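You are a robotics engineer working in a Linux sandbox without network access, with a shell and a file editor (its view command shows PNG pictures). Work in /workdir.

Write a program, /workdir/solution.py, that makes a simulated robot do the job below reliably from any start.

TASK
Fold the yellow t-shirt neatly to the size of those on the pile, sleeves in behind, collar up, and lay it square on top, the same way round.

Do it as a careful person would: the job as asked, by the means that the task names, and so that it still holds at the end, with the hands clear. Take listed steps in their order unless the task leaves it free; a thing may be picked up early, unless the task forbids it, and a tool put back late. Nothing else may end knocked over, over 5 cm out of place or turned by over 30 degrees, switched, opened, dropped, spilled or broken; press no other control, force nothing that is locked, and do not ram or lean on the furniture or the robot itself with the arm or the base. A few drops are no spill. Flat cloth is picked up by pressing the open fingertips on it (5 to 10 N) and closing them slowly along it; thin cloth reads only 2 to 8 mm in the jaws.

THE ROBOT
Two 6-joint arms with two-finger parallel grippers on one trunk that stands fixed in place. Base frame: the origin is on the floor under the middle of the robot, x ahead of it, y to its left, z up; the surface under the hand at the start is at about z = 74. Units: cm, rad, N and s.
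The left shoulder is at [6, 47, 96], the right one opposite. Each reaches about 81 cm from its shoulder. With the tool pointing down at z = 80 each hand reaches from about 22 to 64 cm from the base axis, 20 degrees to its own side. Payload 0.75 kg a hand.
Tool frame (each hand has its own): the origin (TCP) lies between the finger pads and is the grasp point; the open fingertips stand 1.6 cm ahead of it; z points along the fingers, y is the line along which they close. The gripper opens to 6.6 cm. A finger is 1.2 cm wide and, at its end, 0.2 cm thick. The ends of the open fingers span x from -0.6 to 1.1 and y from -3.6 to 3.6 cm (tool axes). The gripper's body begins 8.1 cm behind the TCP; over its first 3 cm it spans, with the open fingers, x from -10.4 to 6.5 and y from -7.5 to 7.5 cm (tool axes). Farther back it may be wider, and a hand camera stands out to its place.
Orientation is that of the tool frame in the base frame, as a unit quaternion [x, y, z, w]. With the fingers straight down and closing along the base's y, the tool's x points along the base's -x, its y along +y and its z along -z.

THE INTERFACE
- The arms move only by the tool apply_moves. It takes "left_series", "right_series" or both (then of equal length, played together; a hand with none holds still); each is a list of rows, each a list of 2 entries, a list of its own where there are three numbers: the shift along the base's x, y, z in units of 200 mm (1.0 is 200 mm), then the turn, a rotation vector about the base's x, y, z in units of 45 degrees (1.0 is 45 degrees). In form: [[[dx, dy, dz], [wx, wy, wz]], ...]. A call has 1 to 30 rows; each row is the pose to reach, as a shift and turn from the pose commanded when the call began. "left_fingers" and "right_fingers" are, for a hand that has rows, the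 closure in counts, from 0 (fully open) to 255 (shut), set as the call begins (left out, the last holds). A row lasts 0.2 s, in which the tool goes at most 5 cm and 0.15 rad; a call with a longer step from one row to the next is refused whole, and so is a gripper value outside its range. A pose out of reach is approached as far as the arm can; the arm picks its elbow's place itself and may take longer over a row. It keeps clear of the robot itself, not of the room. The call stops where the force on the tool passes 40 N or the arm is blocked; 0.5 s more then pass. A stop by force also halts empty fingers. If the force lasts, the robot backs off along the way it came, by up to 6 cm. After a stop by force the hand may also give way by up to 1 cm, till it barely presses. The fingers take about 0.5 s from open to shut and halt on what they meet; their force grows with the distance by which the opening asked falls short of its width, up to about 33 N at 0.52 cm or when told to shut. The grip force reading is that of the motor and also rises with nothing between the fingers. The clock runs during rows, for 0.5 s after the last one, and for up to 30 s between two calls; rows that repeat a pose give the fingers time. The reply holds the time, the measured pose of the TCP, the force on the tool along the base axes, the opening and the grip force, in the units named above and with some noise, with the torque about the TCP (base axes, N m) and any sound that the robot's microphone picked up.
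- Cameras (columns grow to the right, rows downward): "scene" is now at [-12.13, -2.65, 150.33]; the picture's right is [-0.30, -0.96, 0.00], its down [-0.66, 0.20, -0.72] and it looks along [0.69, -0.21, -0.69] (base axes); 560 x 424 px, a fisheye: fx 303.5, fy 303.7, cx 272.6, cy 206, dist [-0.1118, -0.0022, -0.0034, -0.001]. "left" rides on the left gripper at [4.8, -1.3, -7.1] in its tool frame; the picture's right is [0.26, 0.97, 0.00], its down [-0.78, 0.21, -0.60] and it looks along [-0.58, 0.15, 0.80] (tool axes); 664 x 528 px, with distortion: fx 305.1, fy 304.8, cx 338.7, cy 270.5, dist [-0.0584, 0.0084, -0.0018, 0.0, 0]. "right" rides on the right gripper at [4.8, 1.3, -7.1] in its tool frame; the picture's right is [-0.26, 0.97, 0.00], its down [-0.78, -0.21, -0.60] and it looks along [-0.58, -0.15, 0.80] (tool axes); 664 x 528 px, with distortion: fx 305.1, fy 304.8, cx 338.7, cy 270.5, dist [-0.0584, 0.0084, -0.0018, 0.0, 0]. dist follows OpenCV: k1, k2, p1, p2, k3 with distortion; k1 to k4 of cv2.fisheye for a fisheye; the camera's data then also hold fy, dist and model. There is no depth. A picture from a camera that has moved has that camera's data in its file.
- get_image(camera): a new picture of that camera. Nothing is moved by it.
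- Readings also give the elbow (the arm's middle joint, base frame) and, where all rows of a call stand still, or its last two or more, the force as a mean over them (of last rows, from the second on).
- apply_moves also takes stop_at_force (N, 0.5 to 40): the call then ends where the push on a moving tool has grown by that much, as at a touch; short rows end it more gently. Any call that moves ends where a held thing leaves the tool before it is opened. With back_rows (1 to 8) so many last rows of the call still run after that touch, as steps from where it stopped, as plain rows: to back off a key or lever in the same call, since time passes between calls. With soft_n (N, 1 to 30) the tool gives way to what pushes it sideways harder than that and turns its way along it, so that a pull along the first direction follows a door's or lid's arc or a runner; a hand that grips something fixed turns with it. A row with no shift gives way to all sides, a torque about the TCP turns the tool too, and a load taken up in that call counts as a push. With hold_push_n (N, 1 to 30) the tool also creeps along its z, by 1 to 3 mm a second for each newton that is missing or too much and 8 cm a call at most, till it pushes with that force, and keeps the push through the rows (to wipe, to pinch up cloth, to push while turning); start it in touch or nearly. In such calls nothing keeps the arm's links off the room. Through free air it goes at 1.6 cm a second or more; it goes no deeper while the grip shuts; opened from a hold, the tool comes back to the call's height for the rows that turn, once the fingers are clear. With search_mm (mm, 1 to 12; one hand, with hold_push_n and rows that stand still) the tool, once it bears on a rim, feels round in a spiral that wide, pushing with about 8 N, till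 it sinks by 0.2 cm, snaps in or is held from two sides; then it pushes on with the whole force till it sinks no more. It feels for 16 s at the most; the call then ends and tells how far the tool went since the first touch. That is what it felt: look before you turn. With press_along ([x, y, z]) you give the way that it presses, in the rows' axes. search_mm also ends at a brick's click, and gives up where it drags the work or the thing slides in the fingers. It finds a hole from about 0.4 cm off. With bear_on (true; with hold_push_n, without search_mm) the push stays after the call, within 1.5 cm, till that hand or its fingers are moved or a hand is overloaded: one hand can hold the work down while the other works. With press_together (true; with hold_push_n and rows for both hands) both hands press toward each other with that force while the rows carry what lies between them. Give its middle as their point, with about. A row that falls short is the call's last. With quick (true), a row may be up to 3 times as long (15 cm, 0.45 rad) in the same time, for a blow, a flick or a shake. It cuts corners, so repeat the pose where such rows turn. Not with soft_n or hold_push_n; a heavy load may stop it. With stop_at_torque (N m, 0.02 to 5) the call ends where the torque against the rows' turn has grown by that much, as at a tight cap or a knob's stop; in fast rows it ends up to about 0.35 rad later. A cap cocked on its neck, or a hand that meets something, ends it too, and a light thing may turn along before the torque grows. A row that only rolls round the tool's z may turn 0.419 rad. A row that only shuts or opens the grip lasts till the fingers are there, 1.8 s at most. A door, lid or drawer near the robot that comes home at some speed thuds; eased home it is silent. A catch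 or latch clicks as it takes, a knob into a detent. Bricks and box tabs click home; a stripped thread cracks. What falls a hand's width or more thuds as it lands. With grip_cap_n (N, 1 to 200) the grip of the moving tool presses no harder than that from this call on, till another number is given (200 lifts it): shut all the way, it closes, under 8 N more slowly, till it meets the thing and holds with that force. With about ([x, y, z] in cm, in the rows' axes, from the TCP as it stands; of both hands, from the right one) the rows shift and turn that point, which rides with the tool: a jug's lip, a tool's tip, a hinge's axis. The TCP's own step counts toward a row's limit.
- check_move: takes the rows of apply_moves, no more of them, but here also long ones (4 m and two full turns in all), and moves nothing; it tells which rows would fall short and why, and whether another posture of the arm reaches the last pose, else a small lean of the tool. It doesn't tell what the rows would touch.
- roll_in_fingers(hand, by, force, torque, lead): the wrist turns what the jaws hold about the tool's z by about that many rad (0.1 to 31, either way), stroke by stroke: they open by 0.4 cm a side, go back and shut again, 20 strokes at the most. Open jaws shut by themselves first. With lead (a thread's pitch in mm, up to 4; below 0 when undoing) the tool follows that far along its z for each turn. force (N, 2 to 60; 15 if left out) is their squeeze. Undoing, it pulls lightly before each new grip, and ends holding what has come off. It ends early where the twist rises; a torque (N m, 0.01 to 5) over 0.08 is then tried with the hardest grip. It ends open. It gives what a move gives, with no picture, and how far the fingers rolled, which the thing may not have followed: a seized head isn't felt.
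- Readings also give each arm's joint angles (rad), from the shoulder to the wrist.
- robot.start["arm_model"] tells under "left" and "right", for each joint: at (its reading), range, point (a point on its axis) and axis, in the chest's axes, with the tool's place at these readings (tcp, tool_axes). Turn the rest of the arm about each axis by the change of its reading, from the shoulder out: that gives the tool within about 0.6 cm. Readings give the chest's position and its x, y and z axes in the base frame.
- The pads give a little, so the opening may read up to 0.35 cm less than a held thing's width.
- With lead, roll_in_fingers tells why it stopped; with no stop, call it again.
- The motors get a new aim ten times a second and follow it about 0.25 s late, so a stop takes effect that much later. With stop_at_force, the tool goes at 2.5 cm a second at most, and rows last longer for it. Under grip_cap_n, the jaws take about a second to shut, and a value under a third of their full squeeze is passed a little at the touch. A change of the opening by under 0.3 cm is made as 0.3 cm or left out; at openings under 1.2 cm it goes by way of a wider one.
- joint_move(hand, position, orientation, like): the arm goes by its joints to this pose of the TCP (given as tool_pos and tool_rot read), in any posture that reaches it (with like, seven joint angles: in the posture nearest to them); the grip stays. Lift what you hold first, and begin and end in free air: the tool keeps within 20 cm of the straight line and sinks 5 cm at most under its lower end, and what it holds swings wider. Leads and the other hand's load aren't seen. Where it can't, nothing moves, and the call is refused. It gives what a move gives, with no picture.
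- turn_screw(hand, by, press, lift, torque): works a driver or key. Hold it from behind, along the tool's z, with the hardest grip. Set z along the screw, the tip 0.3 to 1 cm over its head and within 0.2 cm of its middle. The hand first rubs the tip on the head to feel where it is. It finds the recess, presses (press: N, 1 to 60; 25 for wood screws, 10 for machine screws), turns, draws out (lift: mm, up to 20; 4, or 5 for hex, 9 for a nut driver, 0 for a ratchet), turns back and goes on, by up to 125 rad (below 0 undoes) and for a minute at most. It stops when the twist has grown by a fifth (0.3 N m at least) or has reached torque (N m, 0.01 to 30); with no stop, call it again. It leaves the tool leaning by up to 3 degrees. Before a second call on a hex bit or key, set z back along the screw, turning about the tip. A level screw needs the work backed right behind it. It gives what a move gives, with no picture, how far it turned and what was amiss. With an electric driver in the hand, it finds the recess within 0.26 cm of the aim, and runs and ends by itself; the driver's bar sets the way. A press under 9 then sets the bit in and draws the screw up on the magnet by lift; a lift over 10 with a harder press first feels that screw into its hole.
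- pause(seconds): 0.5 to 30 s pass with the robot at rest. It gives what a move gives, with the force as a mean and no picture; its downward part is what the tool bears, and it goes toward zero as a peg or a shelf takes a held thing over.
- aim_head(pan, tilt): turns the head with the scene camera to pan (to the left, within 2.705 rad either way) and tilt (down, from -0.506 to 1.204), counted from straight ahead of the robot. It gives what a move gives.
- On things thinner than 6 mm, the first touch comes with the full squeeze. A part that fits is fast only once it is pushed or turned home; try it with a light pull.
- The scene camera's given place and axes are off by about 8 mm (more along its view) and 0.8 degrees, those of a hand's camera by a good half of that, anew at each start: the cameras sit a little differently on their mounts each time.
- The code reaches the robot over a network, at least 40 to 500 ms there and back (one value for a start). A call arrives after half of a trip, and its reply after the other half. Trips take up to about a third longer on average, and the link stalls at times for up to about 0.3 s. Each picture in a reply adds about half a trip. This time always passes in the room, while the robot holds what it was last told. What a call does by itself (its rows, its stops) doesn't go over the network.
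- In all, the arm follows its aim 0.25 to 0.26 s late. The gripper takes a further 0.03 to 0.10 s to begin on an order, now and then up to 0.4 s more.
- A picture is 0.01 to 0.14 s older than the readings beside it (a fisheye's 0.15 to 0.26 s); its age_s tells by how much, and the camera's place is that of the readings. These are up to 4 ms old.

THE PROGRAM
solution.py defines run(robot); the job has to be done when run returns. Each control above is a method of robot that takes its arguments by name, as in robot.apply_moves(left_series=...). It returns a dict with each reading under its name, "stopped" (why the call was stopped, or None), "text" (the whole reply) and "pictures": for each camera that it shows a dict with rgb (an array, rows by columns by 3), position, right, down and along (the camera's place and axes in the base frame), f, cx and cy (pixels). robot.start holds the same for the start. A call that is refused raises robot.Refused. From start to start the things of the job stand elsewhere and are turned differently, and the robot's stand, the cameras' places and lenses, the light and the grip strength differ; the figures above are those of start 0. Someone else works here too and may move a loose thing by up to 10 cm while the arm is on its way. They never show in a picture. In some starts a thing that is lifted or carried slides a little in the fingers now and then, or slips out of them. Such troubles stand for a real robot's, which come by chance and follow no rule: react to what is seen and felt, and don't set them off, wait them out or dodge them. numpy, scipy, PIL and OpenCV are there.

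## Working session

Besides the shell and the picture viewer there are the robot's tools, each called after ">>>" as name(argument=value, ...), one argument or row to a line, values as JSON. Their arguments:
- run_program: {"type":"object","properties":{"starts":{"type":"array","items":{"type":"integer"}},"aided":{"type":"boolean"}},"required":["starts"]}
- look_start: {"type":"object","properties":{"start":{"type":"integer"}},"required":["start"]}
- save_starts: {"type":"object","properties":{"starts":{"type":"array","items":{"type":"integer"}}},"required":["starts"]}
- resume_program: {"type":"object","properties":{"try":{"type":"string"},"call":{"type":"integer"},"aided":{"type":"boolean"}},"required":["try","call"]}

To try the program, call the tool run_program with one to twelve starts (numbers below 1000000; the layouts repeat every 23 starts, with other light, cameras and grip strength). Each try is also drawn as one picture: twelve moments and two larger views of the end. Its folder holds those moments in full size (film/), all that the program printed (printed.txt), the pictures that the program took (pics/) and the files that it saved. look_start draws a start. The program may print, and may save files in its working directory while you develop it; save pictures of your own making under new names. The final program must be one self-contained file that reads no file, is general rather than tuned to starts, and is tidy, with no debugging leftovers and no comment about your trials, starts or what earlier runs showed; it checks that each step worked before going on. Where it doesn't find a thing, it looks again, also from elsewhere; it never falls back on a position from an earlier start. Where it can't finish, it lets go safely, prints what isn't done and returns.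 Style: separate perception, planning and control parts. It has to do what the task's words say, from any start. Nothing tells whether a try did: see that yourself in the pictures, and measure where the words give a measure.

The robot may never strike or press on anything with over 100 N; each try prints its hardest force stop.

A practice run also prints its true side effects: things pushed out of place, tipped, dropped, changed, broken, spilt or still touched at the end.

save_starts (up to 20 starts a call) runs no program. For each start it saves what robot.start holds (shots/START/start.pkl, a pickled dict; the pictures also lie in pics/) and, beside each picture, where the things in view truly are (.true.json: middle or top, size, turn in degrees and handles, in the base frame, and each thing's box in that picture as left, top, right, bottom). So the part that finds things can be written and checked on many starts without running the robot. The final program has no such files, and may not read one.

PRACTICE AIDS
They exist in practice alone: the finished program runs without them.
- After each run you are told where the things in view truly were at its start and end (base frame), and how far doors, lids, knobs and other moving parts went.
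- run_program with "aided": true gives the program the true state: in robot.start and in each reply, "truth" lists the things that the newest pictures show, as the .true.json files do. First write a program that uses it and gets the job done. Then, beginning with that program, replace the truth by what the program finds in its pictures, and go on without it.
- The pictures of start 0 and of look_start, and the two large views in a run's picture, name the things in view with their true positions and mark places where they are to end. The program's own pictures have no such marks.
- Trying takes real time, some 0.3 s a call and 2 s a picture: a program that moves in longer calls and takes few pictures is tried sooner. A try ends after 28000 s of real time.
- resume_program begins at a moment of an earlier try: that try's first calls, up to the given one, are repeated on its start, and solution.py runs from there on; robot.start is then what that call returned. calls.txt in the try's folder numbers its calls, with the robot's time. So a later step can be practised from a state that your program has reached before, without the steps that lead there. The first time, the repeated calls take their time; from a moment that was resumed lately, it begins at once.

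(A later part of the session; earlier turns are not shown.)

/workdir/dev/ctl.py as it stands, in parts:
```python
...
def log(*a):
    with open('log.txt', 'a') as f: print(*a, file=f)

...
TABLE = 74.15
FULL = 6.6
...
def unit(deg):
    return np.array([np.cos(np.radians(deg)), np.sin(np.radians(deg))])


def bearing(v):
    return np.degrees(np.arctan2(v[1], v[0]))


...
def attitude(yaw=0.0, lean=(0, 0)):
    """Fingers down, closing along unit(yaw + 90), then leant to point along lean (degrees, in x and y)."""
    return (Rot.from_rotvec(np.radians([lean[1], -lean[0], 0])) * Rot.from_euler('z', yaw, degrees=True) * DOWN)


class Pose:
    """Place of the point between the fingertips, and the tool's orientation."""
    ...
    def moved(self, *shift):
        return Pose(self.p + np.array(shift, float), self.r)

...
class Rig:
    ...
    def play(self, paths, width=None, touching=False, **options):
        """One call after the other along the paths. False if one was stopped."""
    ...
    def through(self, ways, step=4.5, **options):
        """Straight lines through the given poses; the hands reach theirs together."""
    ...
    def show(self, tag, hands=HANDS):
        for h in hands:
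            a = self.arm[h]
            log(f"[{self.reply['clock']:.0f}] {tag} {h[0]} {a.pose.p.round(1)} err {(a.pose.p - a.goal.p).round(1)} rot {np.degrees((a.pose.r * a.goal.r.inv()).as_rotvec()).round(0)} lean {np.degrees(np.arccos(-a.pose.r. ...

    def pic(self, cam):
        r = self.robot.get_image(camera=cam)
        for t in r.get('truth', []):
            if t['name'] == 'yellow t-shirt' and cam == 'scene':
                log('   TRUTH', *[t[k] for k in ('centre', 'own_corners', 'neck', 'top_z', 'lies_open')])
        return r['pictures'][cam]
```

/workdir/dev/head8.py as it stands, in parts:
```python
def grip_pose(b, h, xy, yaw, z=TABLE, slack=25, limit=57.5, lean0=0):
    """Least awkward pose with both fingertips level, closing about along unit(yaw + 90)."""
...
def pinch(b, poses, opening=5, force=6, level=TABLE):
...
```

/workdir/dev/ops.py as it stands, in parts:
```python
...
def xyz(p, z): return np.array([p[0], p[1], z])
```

View /workdir/m.png

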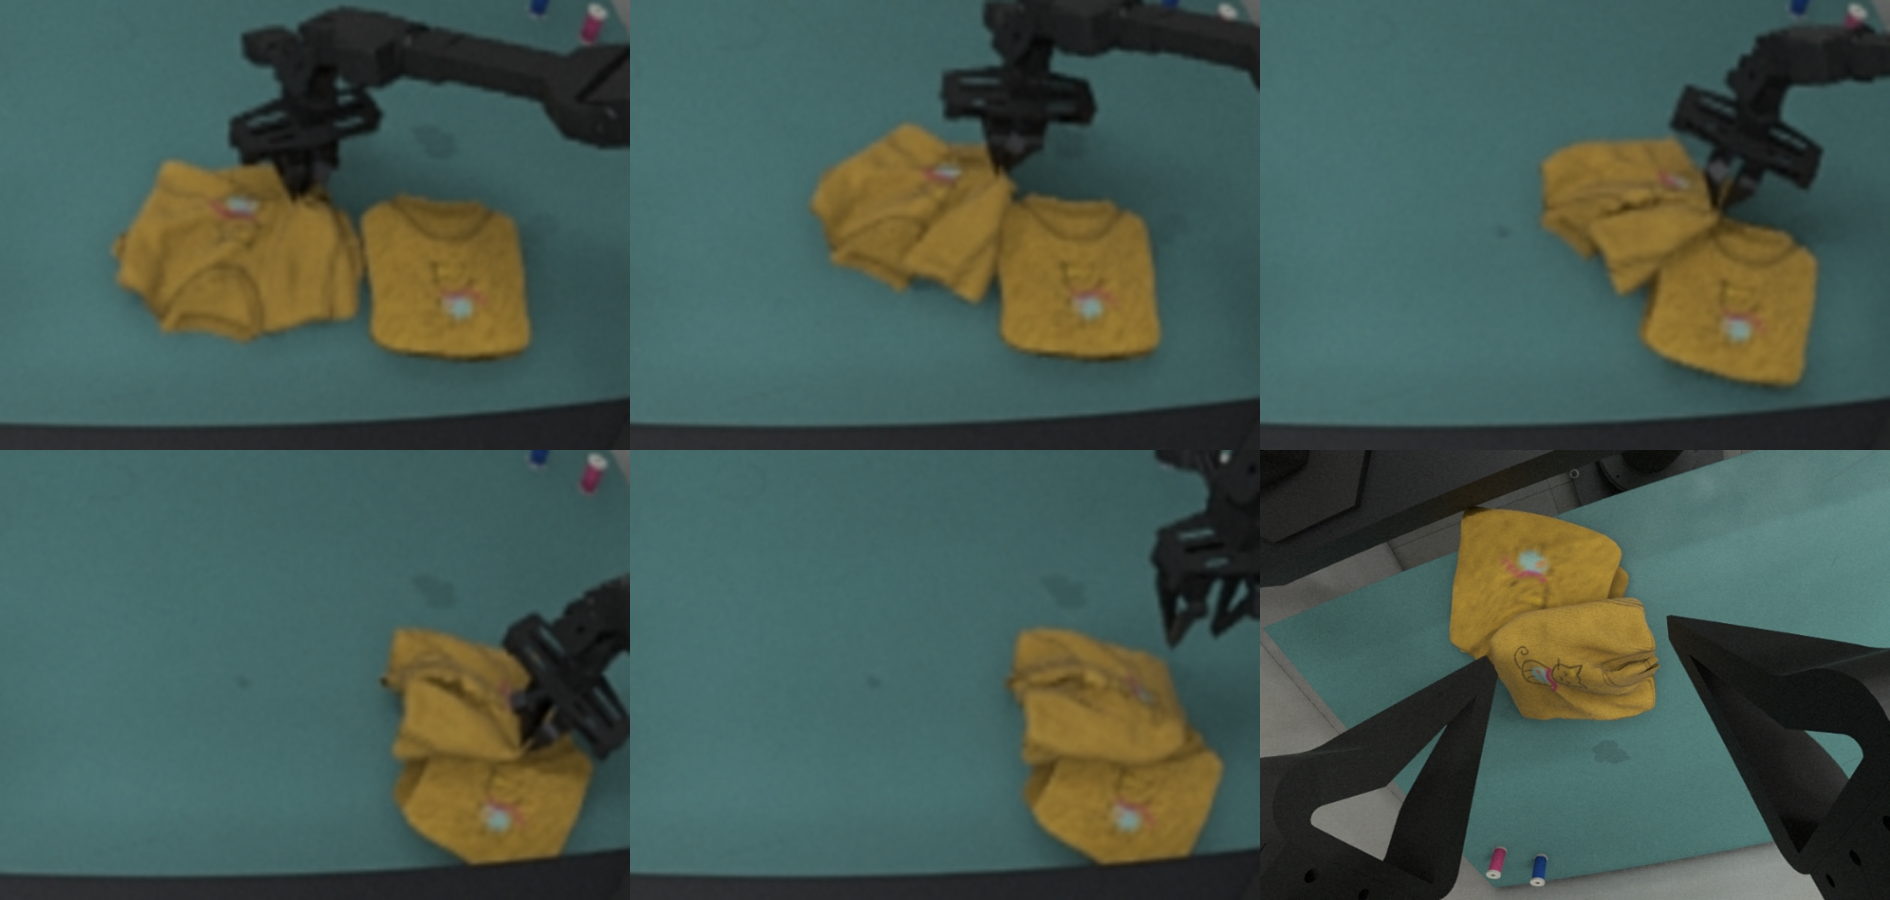

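```bash
cd /workdir/dev; cat > t2.py <<'E'
def variant():
    import os
    for i in range(50):
        try:
            os.mkdir(f'/tmp/variant_{TAG}_{i}'); return i
        except FileExistsError: pass
TAG = 't2'
def job(robot):
    import os
    b = Rig(robot); h = 'right'; v = variant(); log(v, os.getcwd())
    pc = np.array([36.8, -29.3]); e = unit(-5)
    inside, yaw, op = ((2.2, 0, 6.6), (5.5, 90, 6.6), (4.5, 0, 6.6), (9.5, 90, 6.6))[v % 4]
    g = np.array([43.0 - inside, 1.2])
    y0 = yaw if yaw else 180
    pinch(b, {h: grip_pose(b, h, g, y0, slack=0 if yaw else 5, limit=58.5)}, op, level=TABLE + 0.8); b.pic(h)
    L = 19.5 - inside
    b.through({h: [b.arm[h].goal.moved(-1, 0, 3), Pose(xyz(g + [-L * 0.7, -3], TABLE + L + 6), attitude(y0))]}, step=2); b.show('up', [h]); b.pic('scene')
    py = y0 - 180 + bearing(e)
    over = xyz(pc + e * 11, 78 + L + 4); st = b.arm[h].goal.p
    b.through({h: [Pose(st + (over - st) * k, attitude(y0 + (py - y0) * k)) for k in (0.33, 0.67, 1)]}, step=3); b.show('over', [h]); b.pic('scene')
    end = pc - e * (10 - inside)
    b.through({h: [Pose(xyz(pc + e * 9, 78 + L - 1), attitude(py)), Pose(xyz((pc + e * 10 + end) / 2, 78 + L / 2 + 1), attitude(py)), Pose(xyz(end, 79.0), attitude(py))]}, step=1.5); b.show('laid', [h]); b.pic('scene'); b.pic(h)
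    b.play({h: [b.arm[h].goal] * 4}, hold_push_n=3, press_along=[0, 0, -1]); b.show('press', [h])
    b.play({h: [b.arm[h].goal] * 6}, width={h: FULL}, hold_push_n=3, press_along=[0, 0, -1]); b.show('open', [h]); b.pic(h)
    b.through({h: [b.arm[h].goal.moved(0, 0, 6), Pose(xyz(pc - e * 8, 100), attitude(bearing(e), -e * 10))]}, width={h: FULL}); b.pic(h)
E
cat ctl.py ops.py head8.py t2.py > ../solution.py
```

```text
(no output)
```

>>> resume_program(
  try="013_start121",
  call=44,
  aided=true,
)

```text
start 121: the program ran to its end; ended at 119 s after 16 calls; force stops 0; side effects: none; picture: runs/015_start121/film.png
truly, at the start (base frame, cm): yellow t-shirt middle [45.6, 4.0, 74.2], its own corners (two of the hem, then the upper outer ends) [[25.1, -11.1, 74.2], [25.1, 19.1, 74.3], [55.7, 27.0, 74.3], [55.7, -19.0, 74.3]], the middle of its top edge [63.6, 4.0, 74.2], 100% lying open; folded yellow t-shirt middle [36.8, -29.3, 77.0], turned -95.0 degrees; folded yellow t-shirt middle [37.2, -30.0, 75.0], turned -98.0 degrees
truly, at the end (base frame, cm): yellow t-shirt middle [35.4, -29.6, 80.0], its own corners (two of the hem, then the upper outer ends) [[44.5, -31.8, 79.8], [43.1, -33.2, 78.2], [40.7, -28.7, 81.5], [43.8, -26.9, 78.6]], the middle of its top edge [43.3, -28.1, 80.6], 22% lying open; folded yellow t-shirt middle [36.8, -29.3, 77.0], turned -95.0 degrees; folded yellow t-shirt middle [37.2, -30.0, 75.0], turned -98.0 degrees
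```

>>> resume_program(
  try="013_start121",
  call=44,
  aided=true,
)

```text
start 121: the program ran to its end; ended at 117 s after 16 calls; force stops 0; side effects: none; picture: runs/016_start121/film.png
truly, at the start (base frame, cm): yellow t-shirt middle [45.6, 4.0, 74.2], its own corners (two of the hem, then the upper outer ends) [[25.1, -11.1, 74.2], [25.1, 19.1, 74.3], [55.7, 27.0, 74.3], [55.7, -19.0, 74.3]], the middle of its top edge [63.6, 4.0, 74.2], 100% lying open; folded yellow t-shirt middle [36.8, -29.3, 77.0], turned -95.0 degrees; folded yellow t-shirt middle [37.2, -30.0, 75.0], turned -98.0 degrees
truly, at the end (base frame, cm): yellow t-shirt middle [36.9, -29.1, 80.0], its own corners (two of the hem, then the upper outer ends) [[47.5, -24.9, 77.4], [38.0, -37.9, 78.2], [39.2, -29.1, 79.5], [43.8, -28.5, 79.2]], the middle of its top edge [42.6, -32.4, 80.5], 23% lying open; folded yellow t-shirt middle [36.8, -29.3, 77.0], turned -95.0 degrees; folded yellow t-shirt middle [37.2, -30.0, 75.0], turned -98.0 degrees
```

```bash
cd /workdir; ls -d /tmp/variant* ; for d in runs/01[56]_*; do cut -c1-140 $d/log.txt; done
```

```text
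/tmp/variant_t2_0
/tmp/variant_t2_1
0 /workdir/runs/015_start121
[95] above r [40.4  0.6 75. ] err [-0.4 -0.6 -0.7] rot [-2.  3.  0.] lean 4 Fz 2.1 w 6.58
[96] press r [40.7  1.1 74.5] err [0. 0. 0.] rot [-0.  0. -0.] lean 6 Fz 8.9 w 6.55
[98] closed r [40.7  1.4 74.5] err [0. 0. 0.] rot [ 0. -0.  0.] lean 6 Fz 6.4 w 0.62
[102] up r [28.9 -1.4 97.9] err [0.3 0.4 0.5] rot [-1.  0.  0.] lean 1 Fz -3.6 w 0.62
   TRUTH [25.9, -1.3, 91.5] [[23.3, -2.1, 82.6], [25.4, 2.6, 83.6], [22.1, -2.8, 88.9], [28.3, -3.8, 78.2]] [21.8, -3.6, 86.6] 100.7 0.13
[108] over r [ 47.7 -30.4  99.8] err [-0.1 -0.1  0.5] rot [-2.  3.  0.] lean 4 Fz -1.8 w 0.62
   TRUTH [49.0, -30.0, 92.6] [[50.6, -30.1, 83.5], [49.1, -32.7, 84.0], [53.4, -29.5, 89.5], [45.6, -26.9, 79.6]] [53.6, -28.8, 87.2] 102.5 
[113] laid r [ 28.7 -29.   79.6] err [-0.3 -0.4  0.6] rot [-0. -1. -1.] lean 1 Fz 2.7 w 0.62
   TRUTH [35.5, -29.2, 80.1] [[44.5, -31.9, 80.0], [43.3, -33.1, 78.2], [40.8, -28.5, 81.6], [43.9, -27.0, 78.7]] [43.4, -27.9, 80.8] 83.2 0
[114] press r [ 28.6 -28.9  78.8] err [0. 0. 0.] rot [-0.  0. -0.] lean 1 Fz 8.4 w 0.62
[116] open r [ 28.7 -28.6  78.8] err [0. 0. 0.] rot [ 0.  0. -0.] lean 0 Fz 5.5 w 6.61
1 /workdir/runs/016_start121
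[92] above r [37.   0.5 74.9] err [-0.5 -0.7 -0.8] rot [-0.  1.  0.] lean 1 Fz 1.4 w 6.58
[94] press r [37.4  1.  74.5] err [0. 0. 0.] rot [0. 0. 0.] lean 0 Fz 6.3 w 6.55
[96] closed r [37.6  1.4 74.4] err [0. 0. 0.] rot [ 1. -0.  0.] lean 1 Fz 7.3 w 0.7
[99] up r [27.8 -1.7 93.8] err [ 0.1  0.1 -0.3] rot [-1.  0.  0.] lean 1 Fz -0.5 w 0.67
   TRUTH [27.2, -1.8, 89.9] [[24.3, -7.8, 80.5], [29.4, 7.8, 86.5], [26.1, -1.6, 86.8], [22.9, -4.1, 86.1]] [22.6, -0.5, 84.5] 96.7 0.18
[105] over r [ 47.7 -30.3  96.6] err [-0.1 -0.   0.6] rot [-2.  3.  0.] lean 3 Fz -2.3 w 0.62
   TRUTH [47.7, -29.9, 92.2] [[50.8, -25.5, 82.3], [45.0, -38.9, 88.5], [48.4, -29.6, 89.5], [51.6, -28.2, 87.9]] [51.6, -31.4, 86.9] 99.3 0
[109] laid r [ 32.1 -29.2  79.6] err [-0.2 -0.3  0.6] rot [ 0. -1. -0.] lean 1 Fz 2.7 w 0.62
   TRUTH [36.4, -29.1, 80.0] [[47.2, -25.0, 77.5], [38.0, -37.8, 78.2], [38.6, -28.9, 79.3], [43.0, -28.6, 79.4]] [41.7, -32.0, 81.2] 83.1 0
[111] press r [ 32.1 -29.   79.1] err [0. 0. 0.] rot [-0. -0. -0.] lean 0 Fz 5.0 w 0.62
[113] open r [ 31.8 -29.1  78.7] err [0. 0. 0.] rot [-0.  1.  0.] lean 1 Fz 3.7 w 6.58
```

```bash
cd /workdir; cat > dev/cmp.py <<'E'
import cv2,numpy as np,glob,sys
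rows=[]
for d in sys.argv[1:]:
    fs=sorted(glob.glob(f'/workdir/runs/{d}/pics/*.png'))
    sc=[f for f in fs if 'scene' in f][-3:]; r=[f for f in fs if 'right' in f]
    def crop(f,x,y): return cv2.resize(cv2.imread(f)[y:y+140,x:x+140],(400,400),interpolation=cv2.INTER_CUBIC)
    rows.append(np.hstack([crop(sc[0],210,140),crop(sc[1],310,110),crop(sc[2],310,150),cv2.resize(cv2.imread(r[-1])[80:380,180:480],(400,400))]))
cv2.imwrite('/workdir/m.png',np.vstack(rows))
E
python dev/cmp.py 015_start121 016_start121
```

```text
(no output)
```

View /workdir/m.png

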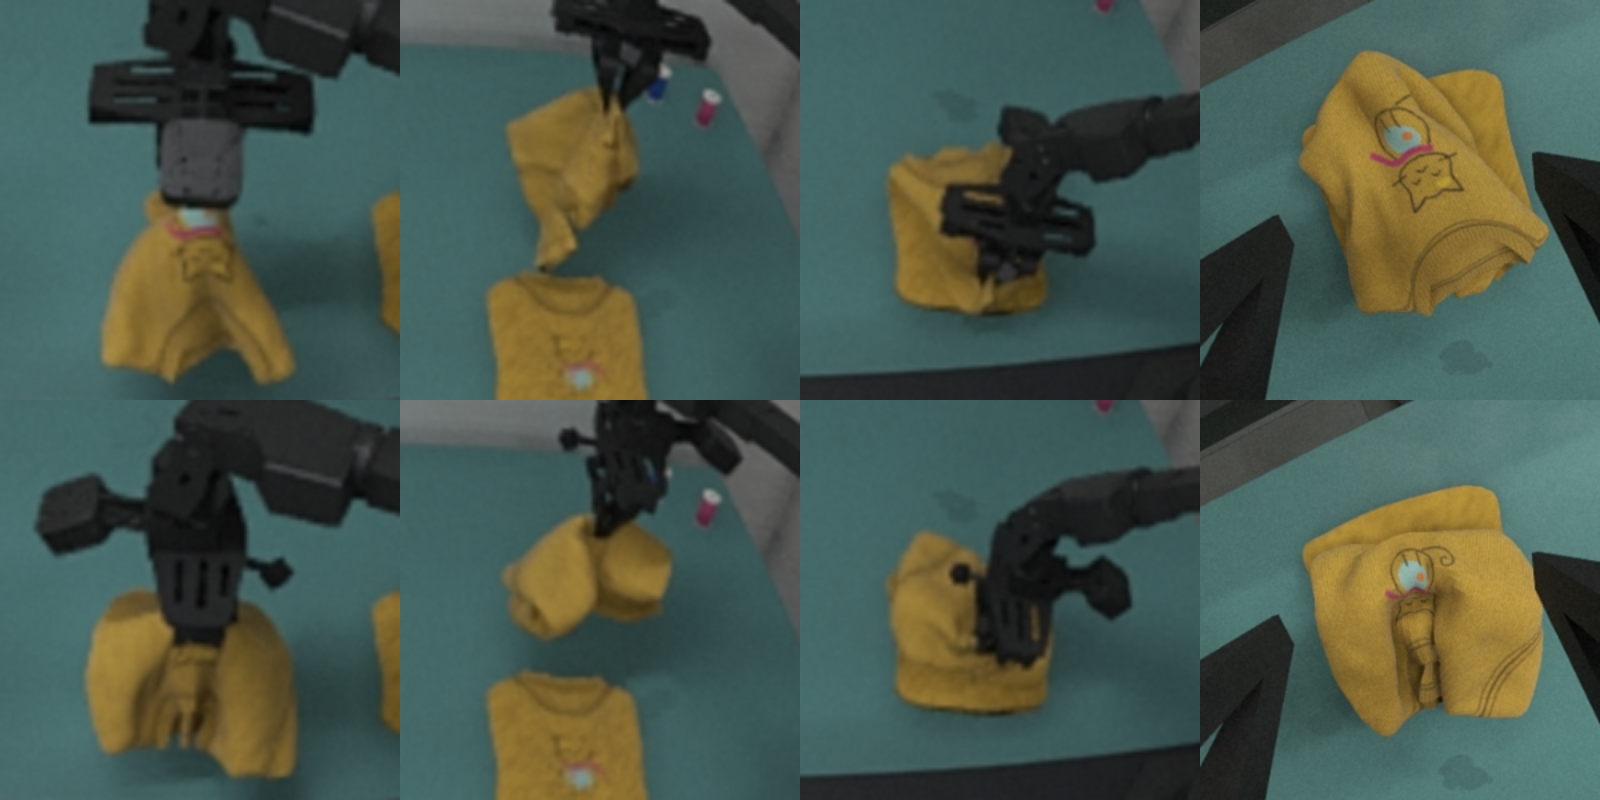

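```bash
cd /workdir; grep -B6 -A8 STOP runs/013_start190/log.txt | cut -c1-220; grep -l -i -e 'left the tool' -e 'slip' -e 'leaves' runs/*/log.txt runs/*/printed.txt; for s in 29 52 75 98 121 144 167 190 213 236 259 6; do echo $s $(grep -e 'closed' -e hang -e laid -e ' up ' -e down runs/013_start$s/log.txt | awk '{print $2 $3, $NF}' | sed 's/closed/C/;s/hang/h/;s/laid/d/;s/down/d/;s/up/u/' | awk '{printf "%s%s ", $1, substr($2,2)}'); done; cat shots/0/pics/000_scene.true.json | head -c 1500
```

```text
[68] above l [41.8 11.9 74.5] err [-0.5  0.6 -0.6] rot [ 2.  1. -0.] lean 18 Fz 2.2 w 4.98
[68] above r [42.  -4.3 74.1] err [-0.3 -0.6 -1. ] rot [-2.  1.  0.] lean 18 Fz 4.1 w 5.0
[70] press l [42.2 11.3 74.6] err [0. 0. 0.] rot [-0.  0.  0.] lean 20 Fz 7.9 w 5.02
[70] press r [42.3 -3.7 74.1] err [0. 0. 0.] rot [-0.  0. -0.] lean 20 Fz 5.2 w 4.98
[73] closed l [41.6 11.3 74.5] err [0. 0. 0.] rot [ 1.  1. -0.] lean 19 Fz 4.3 w 0.49
[73] closed r [42.4 -3.5 74. ] err [0. 0. 0.] rot [ 0. -0.  0.] lean 20 Fz 8.7 w 0.32
STOP stopped in row 3 (left hand): the held thing left the tool; the commanded pose is now the measured one
[74] up l [40.5 11.4 79.2] err [0. 0. 0.] rot [0. 0. 0.] lean 20 Fz -0.3 w 0.0
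[74] up r [39.7 -4.1 77.7] err [0. 0. 0.] rot [0. 0. 0.] lean 19 Fz -0.2 w 0.32
   TRUTH [39.3, 0.6, 75.1] [[48.9, -14.9, 75.9], [56.0, 10.7, 75.0], [30.9, -0.1, 74.5], [33.9, 0.1, 74.1]] [23.8, 2.9, 74.2] 79.3 0.54
[78] down l [43.2 11.4 75.2] err [-0.1  0.1 -0.2] rot [0. 0. 0.] lean 20 Fz 1.3 w 0.0
[78] down r [43.1 -3.7 75.3] err [-0.2  0.  -0.2] rot [ 0.  0. -0.] lean 20 Fz 1.4 w 0.32
   TRUTH [38.2, -0.1, 75.0] [[35.8, -14.5, 76.0], [55.5, 4.1, 76.5], [31.3, -0.3, 74.5], [34.3, 0.0, 74.1]] [24.2, 2.1, 74.2] 78.2 0.45
[94] above r [43.6  1.7 74.6] err [-0.6 -0.4 -1.3] rot [-1.  2.  0.] lean 18 Fz 2.3 w 5.02
[96] press r [44.   2.  74.5] err [0. 0. 0.] rot [-0.  0. -0.] lean 18 Fz 3.9 w 5.04
runs/013_start190/log.txt
runs/005_start21/printed.txt
29 Cl.45 Cr.42 hl.38 hr.38 dl.42 dr.38 Cl.35 Cr.66 ul.35 ur.63 dl.35 dr.63 Cr.38 Cl.21 ul.21 ur.38 dl.21 dr.38 Cl.38 Cr.35 ul.38 ur.35 dl.38 dr.35 Cr.7 ur.63 dr.49
52 Cl.36 Cr.34 hl.36 hr.32 dl.4 dr.32 Cl.29 Cr.36 ul.29 ur.34 dl.29 dr.34 Cr.4 Cl.34 ul.34 ur.4 dl.32 dr.4 Cl.34 Cr.44 ul.3 ur.42 dl.3 dr.44 Cr.68 ur.68 dr.61
75 Cl.44 Cr.31 hl.44 hr.31 dl.44 dr.31 Cl.41 Cr.37 ul.37 ur.37 dl.37 dr.37 Cr.44 Cl.34 ul.34 ur.44 dl.34 dr.44 Cl.41 Cr.37 ul.41 ur.37 dl.41 dr.37 Cr.48 ur.48 dr.41
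98 Cl.42 Cr.46 hl.39 hr.44 dl.45 dr.44 Cl.34 Cr.4 ul.33 ur.4 dl.33 dr.39 Cr.44 Cl.51 ul.48 ur.4 dl.48 dr.4 Cl.56 Cr.39 ul.47 ur.37 dl.47 dr.37 Cr.82 ur.33 dr.32
121 Cl.42 Cr.39 hl.39 hr.36 dl.42 dr.36 Cl.42 Cr.36 ul.39 ur.34 dl.39 dr.34 Cr.39 Cl.31 ul.28 ur.36 dl.28 dr.36 Cl.2 Cr.39 ul.2 ur.36 dl.2 dr.36 Cr.42 ur.39 dr.36
144 Cl.5 Cr.4 hl.44 hr.4 dl.5 dr.4 Cl.42 Cr.42 ul.4 ur.4 dl.4 dr.4 Cr.46 Cl.4 ul.4 ur.4 dl.4 dr.42 Cl.4 Cr.4 ul.4 ur.36 dl.4 dr.36 Cr.36 ur.36 dr.36
167 Cl.37 Cr.4 hl.37 hr.37 dl.4 dr.37 Cl.35 Cr.33 ul.35 ur.33 dl.35 dr.33 Cr.33 Cl.29 ul.26 ur.33 dl.26 dr.33 Cl.4 Cr.4 ul.35 ur.37 dl.35 dr.37 Cr.2 ur.2 dr.2
190 Cl.46 Cr.44 hl.42 hr.42 dl.47 dr.42 Cl.38 Cr.34 ul.36 ur.32 dl.36 dr.32 Cr.44 Cl.42 ul.4 ur.38 dl.38 dr.4 Cl.49 Cr.32 ul.0 ur.32 dl.0 dr.32 Cr.78 ur.74 dr.65
213 Cl.44 Cr.33 hl.4 hr.31 dl.44 dr.31 Cl.42 Cr.51 ul.37 ur.48 dl.37 dr.48 Cr.42 Cl.33 ul.33 ur.4 dl.33 dr.4 Cl.46 Cr.4 ul.46 ur.37 dl.46 dr.37 Cr.33 ur.33 dr.31
236 Cl.33 Cr.45 hl.33 hr.45 dl.33 dr.45 Cl.42 Cr.42 ul.39 ur.39 dl.39 dr.39 Cr.42 Cl.33 ul.33 ur.39 dl.33 dr.39 Cr.42 ur.39 dr.39
259 Cl.43 Cr.35 hl.39 hr.35 dl.43 dr.31 Cl.47 Cr.39 ul.43 ur.39 dl.43 dr.39 Cr.35 Cl.39 ul.35 ur.35 dl.39 dr.35 Cr.43 ur.39 dr.39
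6 Cl.37 Cr.46 hl.35 hr.46 dl.38 dr.37 Cl.34 Cr.38 ul.34 ur.38 dl.34 dr.38 Cr.46 Cl.26 ul.26 ur.46 dl.26 dr.46 Cr.35 ur.34 dr.34
{"time_s": 0.0, "things": [{"name": "yellow t-shirt", "centre": [50.6, -11.0, 74.2], "corners": [[60.7, 12.0, 74.3], [30.1, 4.1, 74.3], [30.1, -26.1, 74.2], [60.7, -34.0, 74.3]], "top_z": 74.8, "own_corners": [[30.1, -26.1, 74.2], [30.1, 4.1, 74.3], [60.7, 12.0, 74.3], [60.7, -34.0, 74.3]], "lies_open": 1.0, "neck": [68.6, -11.0, 74.2], "box": [172, 203, 311, 311]}, {"name": "folded yellow t-shirt", "centre": [45.3, -44.9, 77.0], "size": [18.0, 19.9, 2.0], "yaw": -90.0, "tilt": 0, "foot_top_z": [76.0, 78.1], "box": [315, 207, 379, 255]}, {"name": "folded yellow t-shirt", "centre": [45.9, -45.5, 75.0], "size": [18.0, 19.9, 2.0], "yaw": -93.0, "tilt": 0, "foot_top_z": [73.7, 76.2], "box": [318, 226, 378, 256]}]}
```

```bash
cd /workdir; ls; ls dev runs; cat dev/ctl.py
```

```text
dev
m.png
m0.png
m1.png
pics
runs
shots
solution.py
start0
dev:
an3.py
an3b.py
cam.py
cmp.py
ctl.py
e1.py
e2.py
e3.py
e4.py
e5.py
e6.py
e7.py
e8.py
head8.py
kin.py
lib0.py
lib1.py
mk.py
mont.py
om.py
ops.py
t1.py
t2.py

runs:
002_start1
004_start6
005_start21
005_start6
005_start9
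006_start29
006_start52
006_start75
009_start107
009_start130
009_start15
009_start38
009_start61
009_start84
010_start15
011_start0
011_start10
011_start15
011_start18
011_start29
011_start38
011_start5
011_start61
011_start84
012_start121
012_start144
012_start167
012_start190
012_start213
012_start236
012_start259
012_start29
012_start52
012_start6
012_start75
012_start98
013_start121
013_start144
013_start167
013_start190
013_start213
013_start236
013_start259
013_start29
013_start52
013_start6
013_start75
013_start98
014_start121
015_start121
016_start121
import time, pickle
import numpy as np, cv2
from scipy.spatial.transform import Rotation as Rot
np.set_printoptions(precision=2, suppress=True, linewidth=200)

def log(*a):
    with open('log.txt', 'a') as f: print(*a, file=f)

HANDS = ('left', 'right')
TIP = 1.6
TABLE = 74.15
FULL = 6.6
FRICTION_LAG = np.radians([0.2, 1.0, 0.45, 0.3, 0.2, 0.15])
DOWN = Rot.from_quat([0, 1, 0, 0])


def unit(deg):
    return np.array([np.cos(np.radians(deg)), np.sin(np.radians(deg))])


def bearing(v):
    return np.degrees(np.arctan2(v[1], v[0]))


def wrap(deg):
    return (deg + 180) % 360 - 180


def attitude(yaw=0.0, lean=(0, 0)):
    """Fingers down, closing along unit(yaw + 90), then leant to point along lean (degrees, in x and y)."""
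    return (Rot.from_rotvec(np.radians([lean[1], -lean[0], 0])) * Rot.from_euler('z', yaw, degrees=True) * DOWN)


class Pose:
    """Place of the point between the fingertips, and the tool's orientation."""
    def __init__(self, p, r):
        self.p, self.r = np.array(p, float), r

    @property
    def tcp(self):
        return self.p - TIP * self.r.apply([0, 0, 1])

    def moved(self, *shift):
        return Pose(self.p + np.array(shift, float), self.r)

    def at(self, z):
        return Pose([self.p[0], self.p[1], z], self.r)

    def toward(self, other, s):
        return Pose(self.p + (other.p - self.p) * s, Rot.from_rotvec((other.r * self.r.inv()).as_rotvec() * s) * self.r)


class Arm:
    def __init__(self, name, start):
        m, chest = start['arm_model'][name], np.array(start['chest position'])
        self.name = name
        self.used = [i for i, a in enumerate(m['axis']) if np.linalg.norm(a) > 0.5]
        self.at = np.array(m['at'])[self.used]
        self.limits = np.array(m['range'])[self.used]
        self.points = np.array(m['point'])[self.used] + chest
        self.axes = np.array(m['axis'])[self.used]
        self.axes /= np.linalg.norm(self.axes, axis=1)[:, None]
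        self.tcp0 = np.array(m['tcp']) + chest
        self.rot0 = Rot.from_matrix(np.array(m['tool_axes']).T).as_matrix()
        self.shoulder = self.points[1]
        self.hand_length = np.linalg.norm(self.tcp0 - self.points[4])
        self.lag = np.zeros(6)
        self.read(start)
        self.goal = self.pose
        self.command = (self.pose.tcp, self.pose.r)

    def read(self, reply):
        n = self.name
        r = Rot.from_quat(reply[n + '_tool_rot'])
        self.pose = Pose(np.array(reply[n + '_tool_pos']) + TIP * r.apply([0, 0, 1]), r)
        self.q = np.array(reply[n + '_joint angles'])[self.used]
        self.width = reply[n + '_gripper_width']
        self.force = np.array(reply[n + '_ft_force'])

    def forward(self, q):
        R, t, points, axes = np.eye(3), np.zeros(3), [], []
        for turn, a, p in zip(Rot.from_rotvec(self.axes * (q - self.at)[:, None]).as_matrix(), self.axes, self.points):
            points.append(R @ p + t)
            axes.append(R @ a)
            t, R = t + R @ (p - turn @ p), R @ turn
        tcp, axes = R @ self.tcp0 + t, np.array(axes)
        return tcp, Rot.from_matrix(R @ self.rot0), np.vstack([np.cross(axes, tcp - np.array(points)).T, axes.T])

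    def inverse(self, pose, q):
        weight = np.array([1, 1, 1, 20, 20, 20.])
        for _ in range(25):
            tcp, r, J = self.forward(q)
            e = np.r_[pose.tcp - tcp, (pose.r * r.inv()).as_rotvec()] * weight
            if np.abs(e).max() < 0.01:
                break
            J = J * weight[:, None]
            step = np.linalg.solve(J.T @ J + 0.3 * np.eye(6), J.T @ e)
            q = q + step * min(1, 0.4 / np.abs(step).max())
        return q

    def stretch(self, pose):
        return np.linalg.norm(pose.tcp - self.hand_length * pose.r.apply([0, 0, 1]) - self.shoulder)

    def within_reach(self, pose, limit=58.8):
        """The pose, leant away from the shoulder as far as the arm's length asks."""
        out = pose.p - self.shoulder
        axis = np.cross(pose.r.apply([0, 0, 1]), out)
        axis /= np.linalg.norm(axis)
        for angle in np.radians(np.arange(0, 80, 0.5)):
            leant = Pose(pose.p, Rot.from_rotvec(axis * angle) * pose.r)
            if self.stretch(leant) <= limit:
                break
        return leant

    def led(self, pose, q, lag):
        d = self.forward(q)[2] @ lag
        return pose.tcp + d[:3], Rot.from_rotvec(d[3:]) * pose.r

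    def commands(self, path, lead):
        q, lag, out = self.inverse(self.goal, self.q), self.lag, []
        for pose in path:
            nxt = self.inverse(pose, q)
            if lead:
                dq = nxt - q
                lag = lag + (FRICTION_LAG * np.sign(dq) - lag) * np.clip(np.abs(dq) / np.radians(0.5), 0, 1)
            q = nxt
            out.append(self.led(pose, q, lag))
        return out, lag


class Rig:
    def __init__(self, robot):
        self.robot, self.reply = robot, robot.start
        self.arm = {h: Arm(h, robot.start) for h in HANDS}
        self.n = 0

    def play(self, paths, width=None, touching=False, **options):
        """One call after the other along the paths. False if one was stopped."""
        count = max(len(p) for p in paths.values())
        paths = {h: [self.arm[h].within_reach(x) for x in list(p) + [p[-1]] * (count - len(p))] for h, p in paths.items()}
        planned, lags = {}, {}
        for h, path in paths.items():
            planned[h], lags[h] = self.arm[h].commands(path, 'hold_push_n' not in options)
            planned[h].insert(0, self.arm[h].command)
        rows = {h: [] for h in paths}
        for k in range(count):
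            steps = {h: (c[k + 1][0] - c[k][0], (c[k + 1][1] * c[k][1].inv()).as_rotvec()) for h, c in planned.items()}
            parts = max(int(max(np.linalg.norm(d) / 4.95, np.linalg.norm(w) / 0.148)) + 1 for d, w in steps.values())
            for h, (d, w) in steps.items():
                p, r = planned[h][k]
                rows[h] += [(p + d * i / parts, Rot.from_rotvec(w * i / parts) * r) for i in range(1, parts + 1)]
        total = len(next(iter(rows.values())))
        for h, w in (width or {}).items():
            options[h + '_fingers'] = int(np.clip(round(255 * (1 - w / FULL)), 0, 255))
        for i in range(0, total, 30):
            for h, row in rows.items():
                p0, r0 = self.arm[h].command
                options[h + '_series'] = [[((p - p0) / 20).tolist(), ((r * r0.inv()).as_rotvec() / (np.pi / 4)).tolist()] for p, r in row[i:i + 30]]
                self.arm[h].command = row[i:i + 30][-1]
            self.reply = self.robot.apply_moves(**options)
            stopped = self.reply['stopped'] or next((f'{k}: {v}' for k, v in self.reply.items() if 'approached as far' in k), None)
            if stopped:
                log('STOP', stopped)
                break
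        for h, arm in self.arm.items():
            arm.read(self.reply)
            if h not in paths:
                continue
            arm.lag = np.zeros(6) if stopped else lags[h]
            if 'hold_push_n' in options and not stopped:
                sink = np.linalg.lstsq(arm.forward(arm.q)[2], [0, 0, -0.5, 0, 0, 0], rcond=None)[0]
                arm.lag = sink + FRICTION_LAG * np.clip(sink / np.radians(0.2), -1, 1)
            arm.goal = arm.pose if stopped else paths[h][-1]
            if 'hold_push_n' in options:
                arm.goal = Pose(arm.pose.p, arm.goal.r)
            if stopped or not touching:
                arm.command = arm.led(arm.pose, arm.q, arm.lag)
        return not stopped

    def through(self, ways, step=4.5, **options):
        """Straight lines through the given poses; the hands reach theirs together."""
        paths = {h: [] for h in ways}
        now = {h: self.arm[h].goal for h in ways}
        for k in range(len(next(iter(ways.values())))):
            s = step[k] if isinstance(step, (list, tuple)) else step
            n = max(int(max(np.linalg.norm(w[k].tcp - now[h].tcp) / s, (w[k].r * now[h].r.inv()).magnitude() / 0.135)) + 1 for h, w in ways.items())
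            for h, w in ways.items():
                paths[h] += [now[h].toward(w[k], i / n) for i in range(1, n + 1)]
                now[h] = w[k]
        return self.play(paths, **options)

    def reachable(self, h, p, yaw, lean=(0, 0), along=None, limit=57.5):
        """Pose at p, leant further (along that bearing, or away from the shoulder) as far as the reach asks."""
        arm = self.arm[h]
        out = np.array(p[:2]) - arm.shoulder[:2]
        way = unit(bearing(out) if along is None else along)
        way = way if way @ out > 0 else -way
        for extra in np.arange(0, 50, 1.0):
            pose = Pose(p, attitude(yaw, np.array(lean) + extra * way))
            if arm.stretch(pose) <= limit:
                break
        return pose

    # development only
    def show(self, tag, hands=HANDS):
        for h in hands:
            a = self.arm[h]
            log(f"[{self.reply['clock']:.0f}] {tag} {h[0]} {a.pose.p.round(1)} err {(a.pose.p - a.goal.p).round(1)} rot {np.degrees((a.pose.r * a.goal.r.inv()).as_rotvec()).round(0)} lean {np.degrees(np.arccos(-a.pose.r.apply([0,0,1])[2])):.0f} Fz {a.force[2]} w {a.width}")

    def pic(self, cam):
        r = self.robot.get_image(camera=cam)
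        for t in r.get('truth', []):
            if t['name'] == 'yellow t-shirt' and cam == 'scene':
                log('   TRUTH', *[t[k] for k in ('centre', 'own_corners', 'neck', 'top_z', 'lies_open')])
        return r['pictures'][cam]
```

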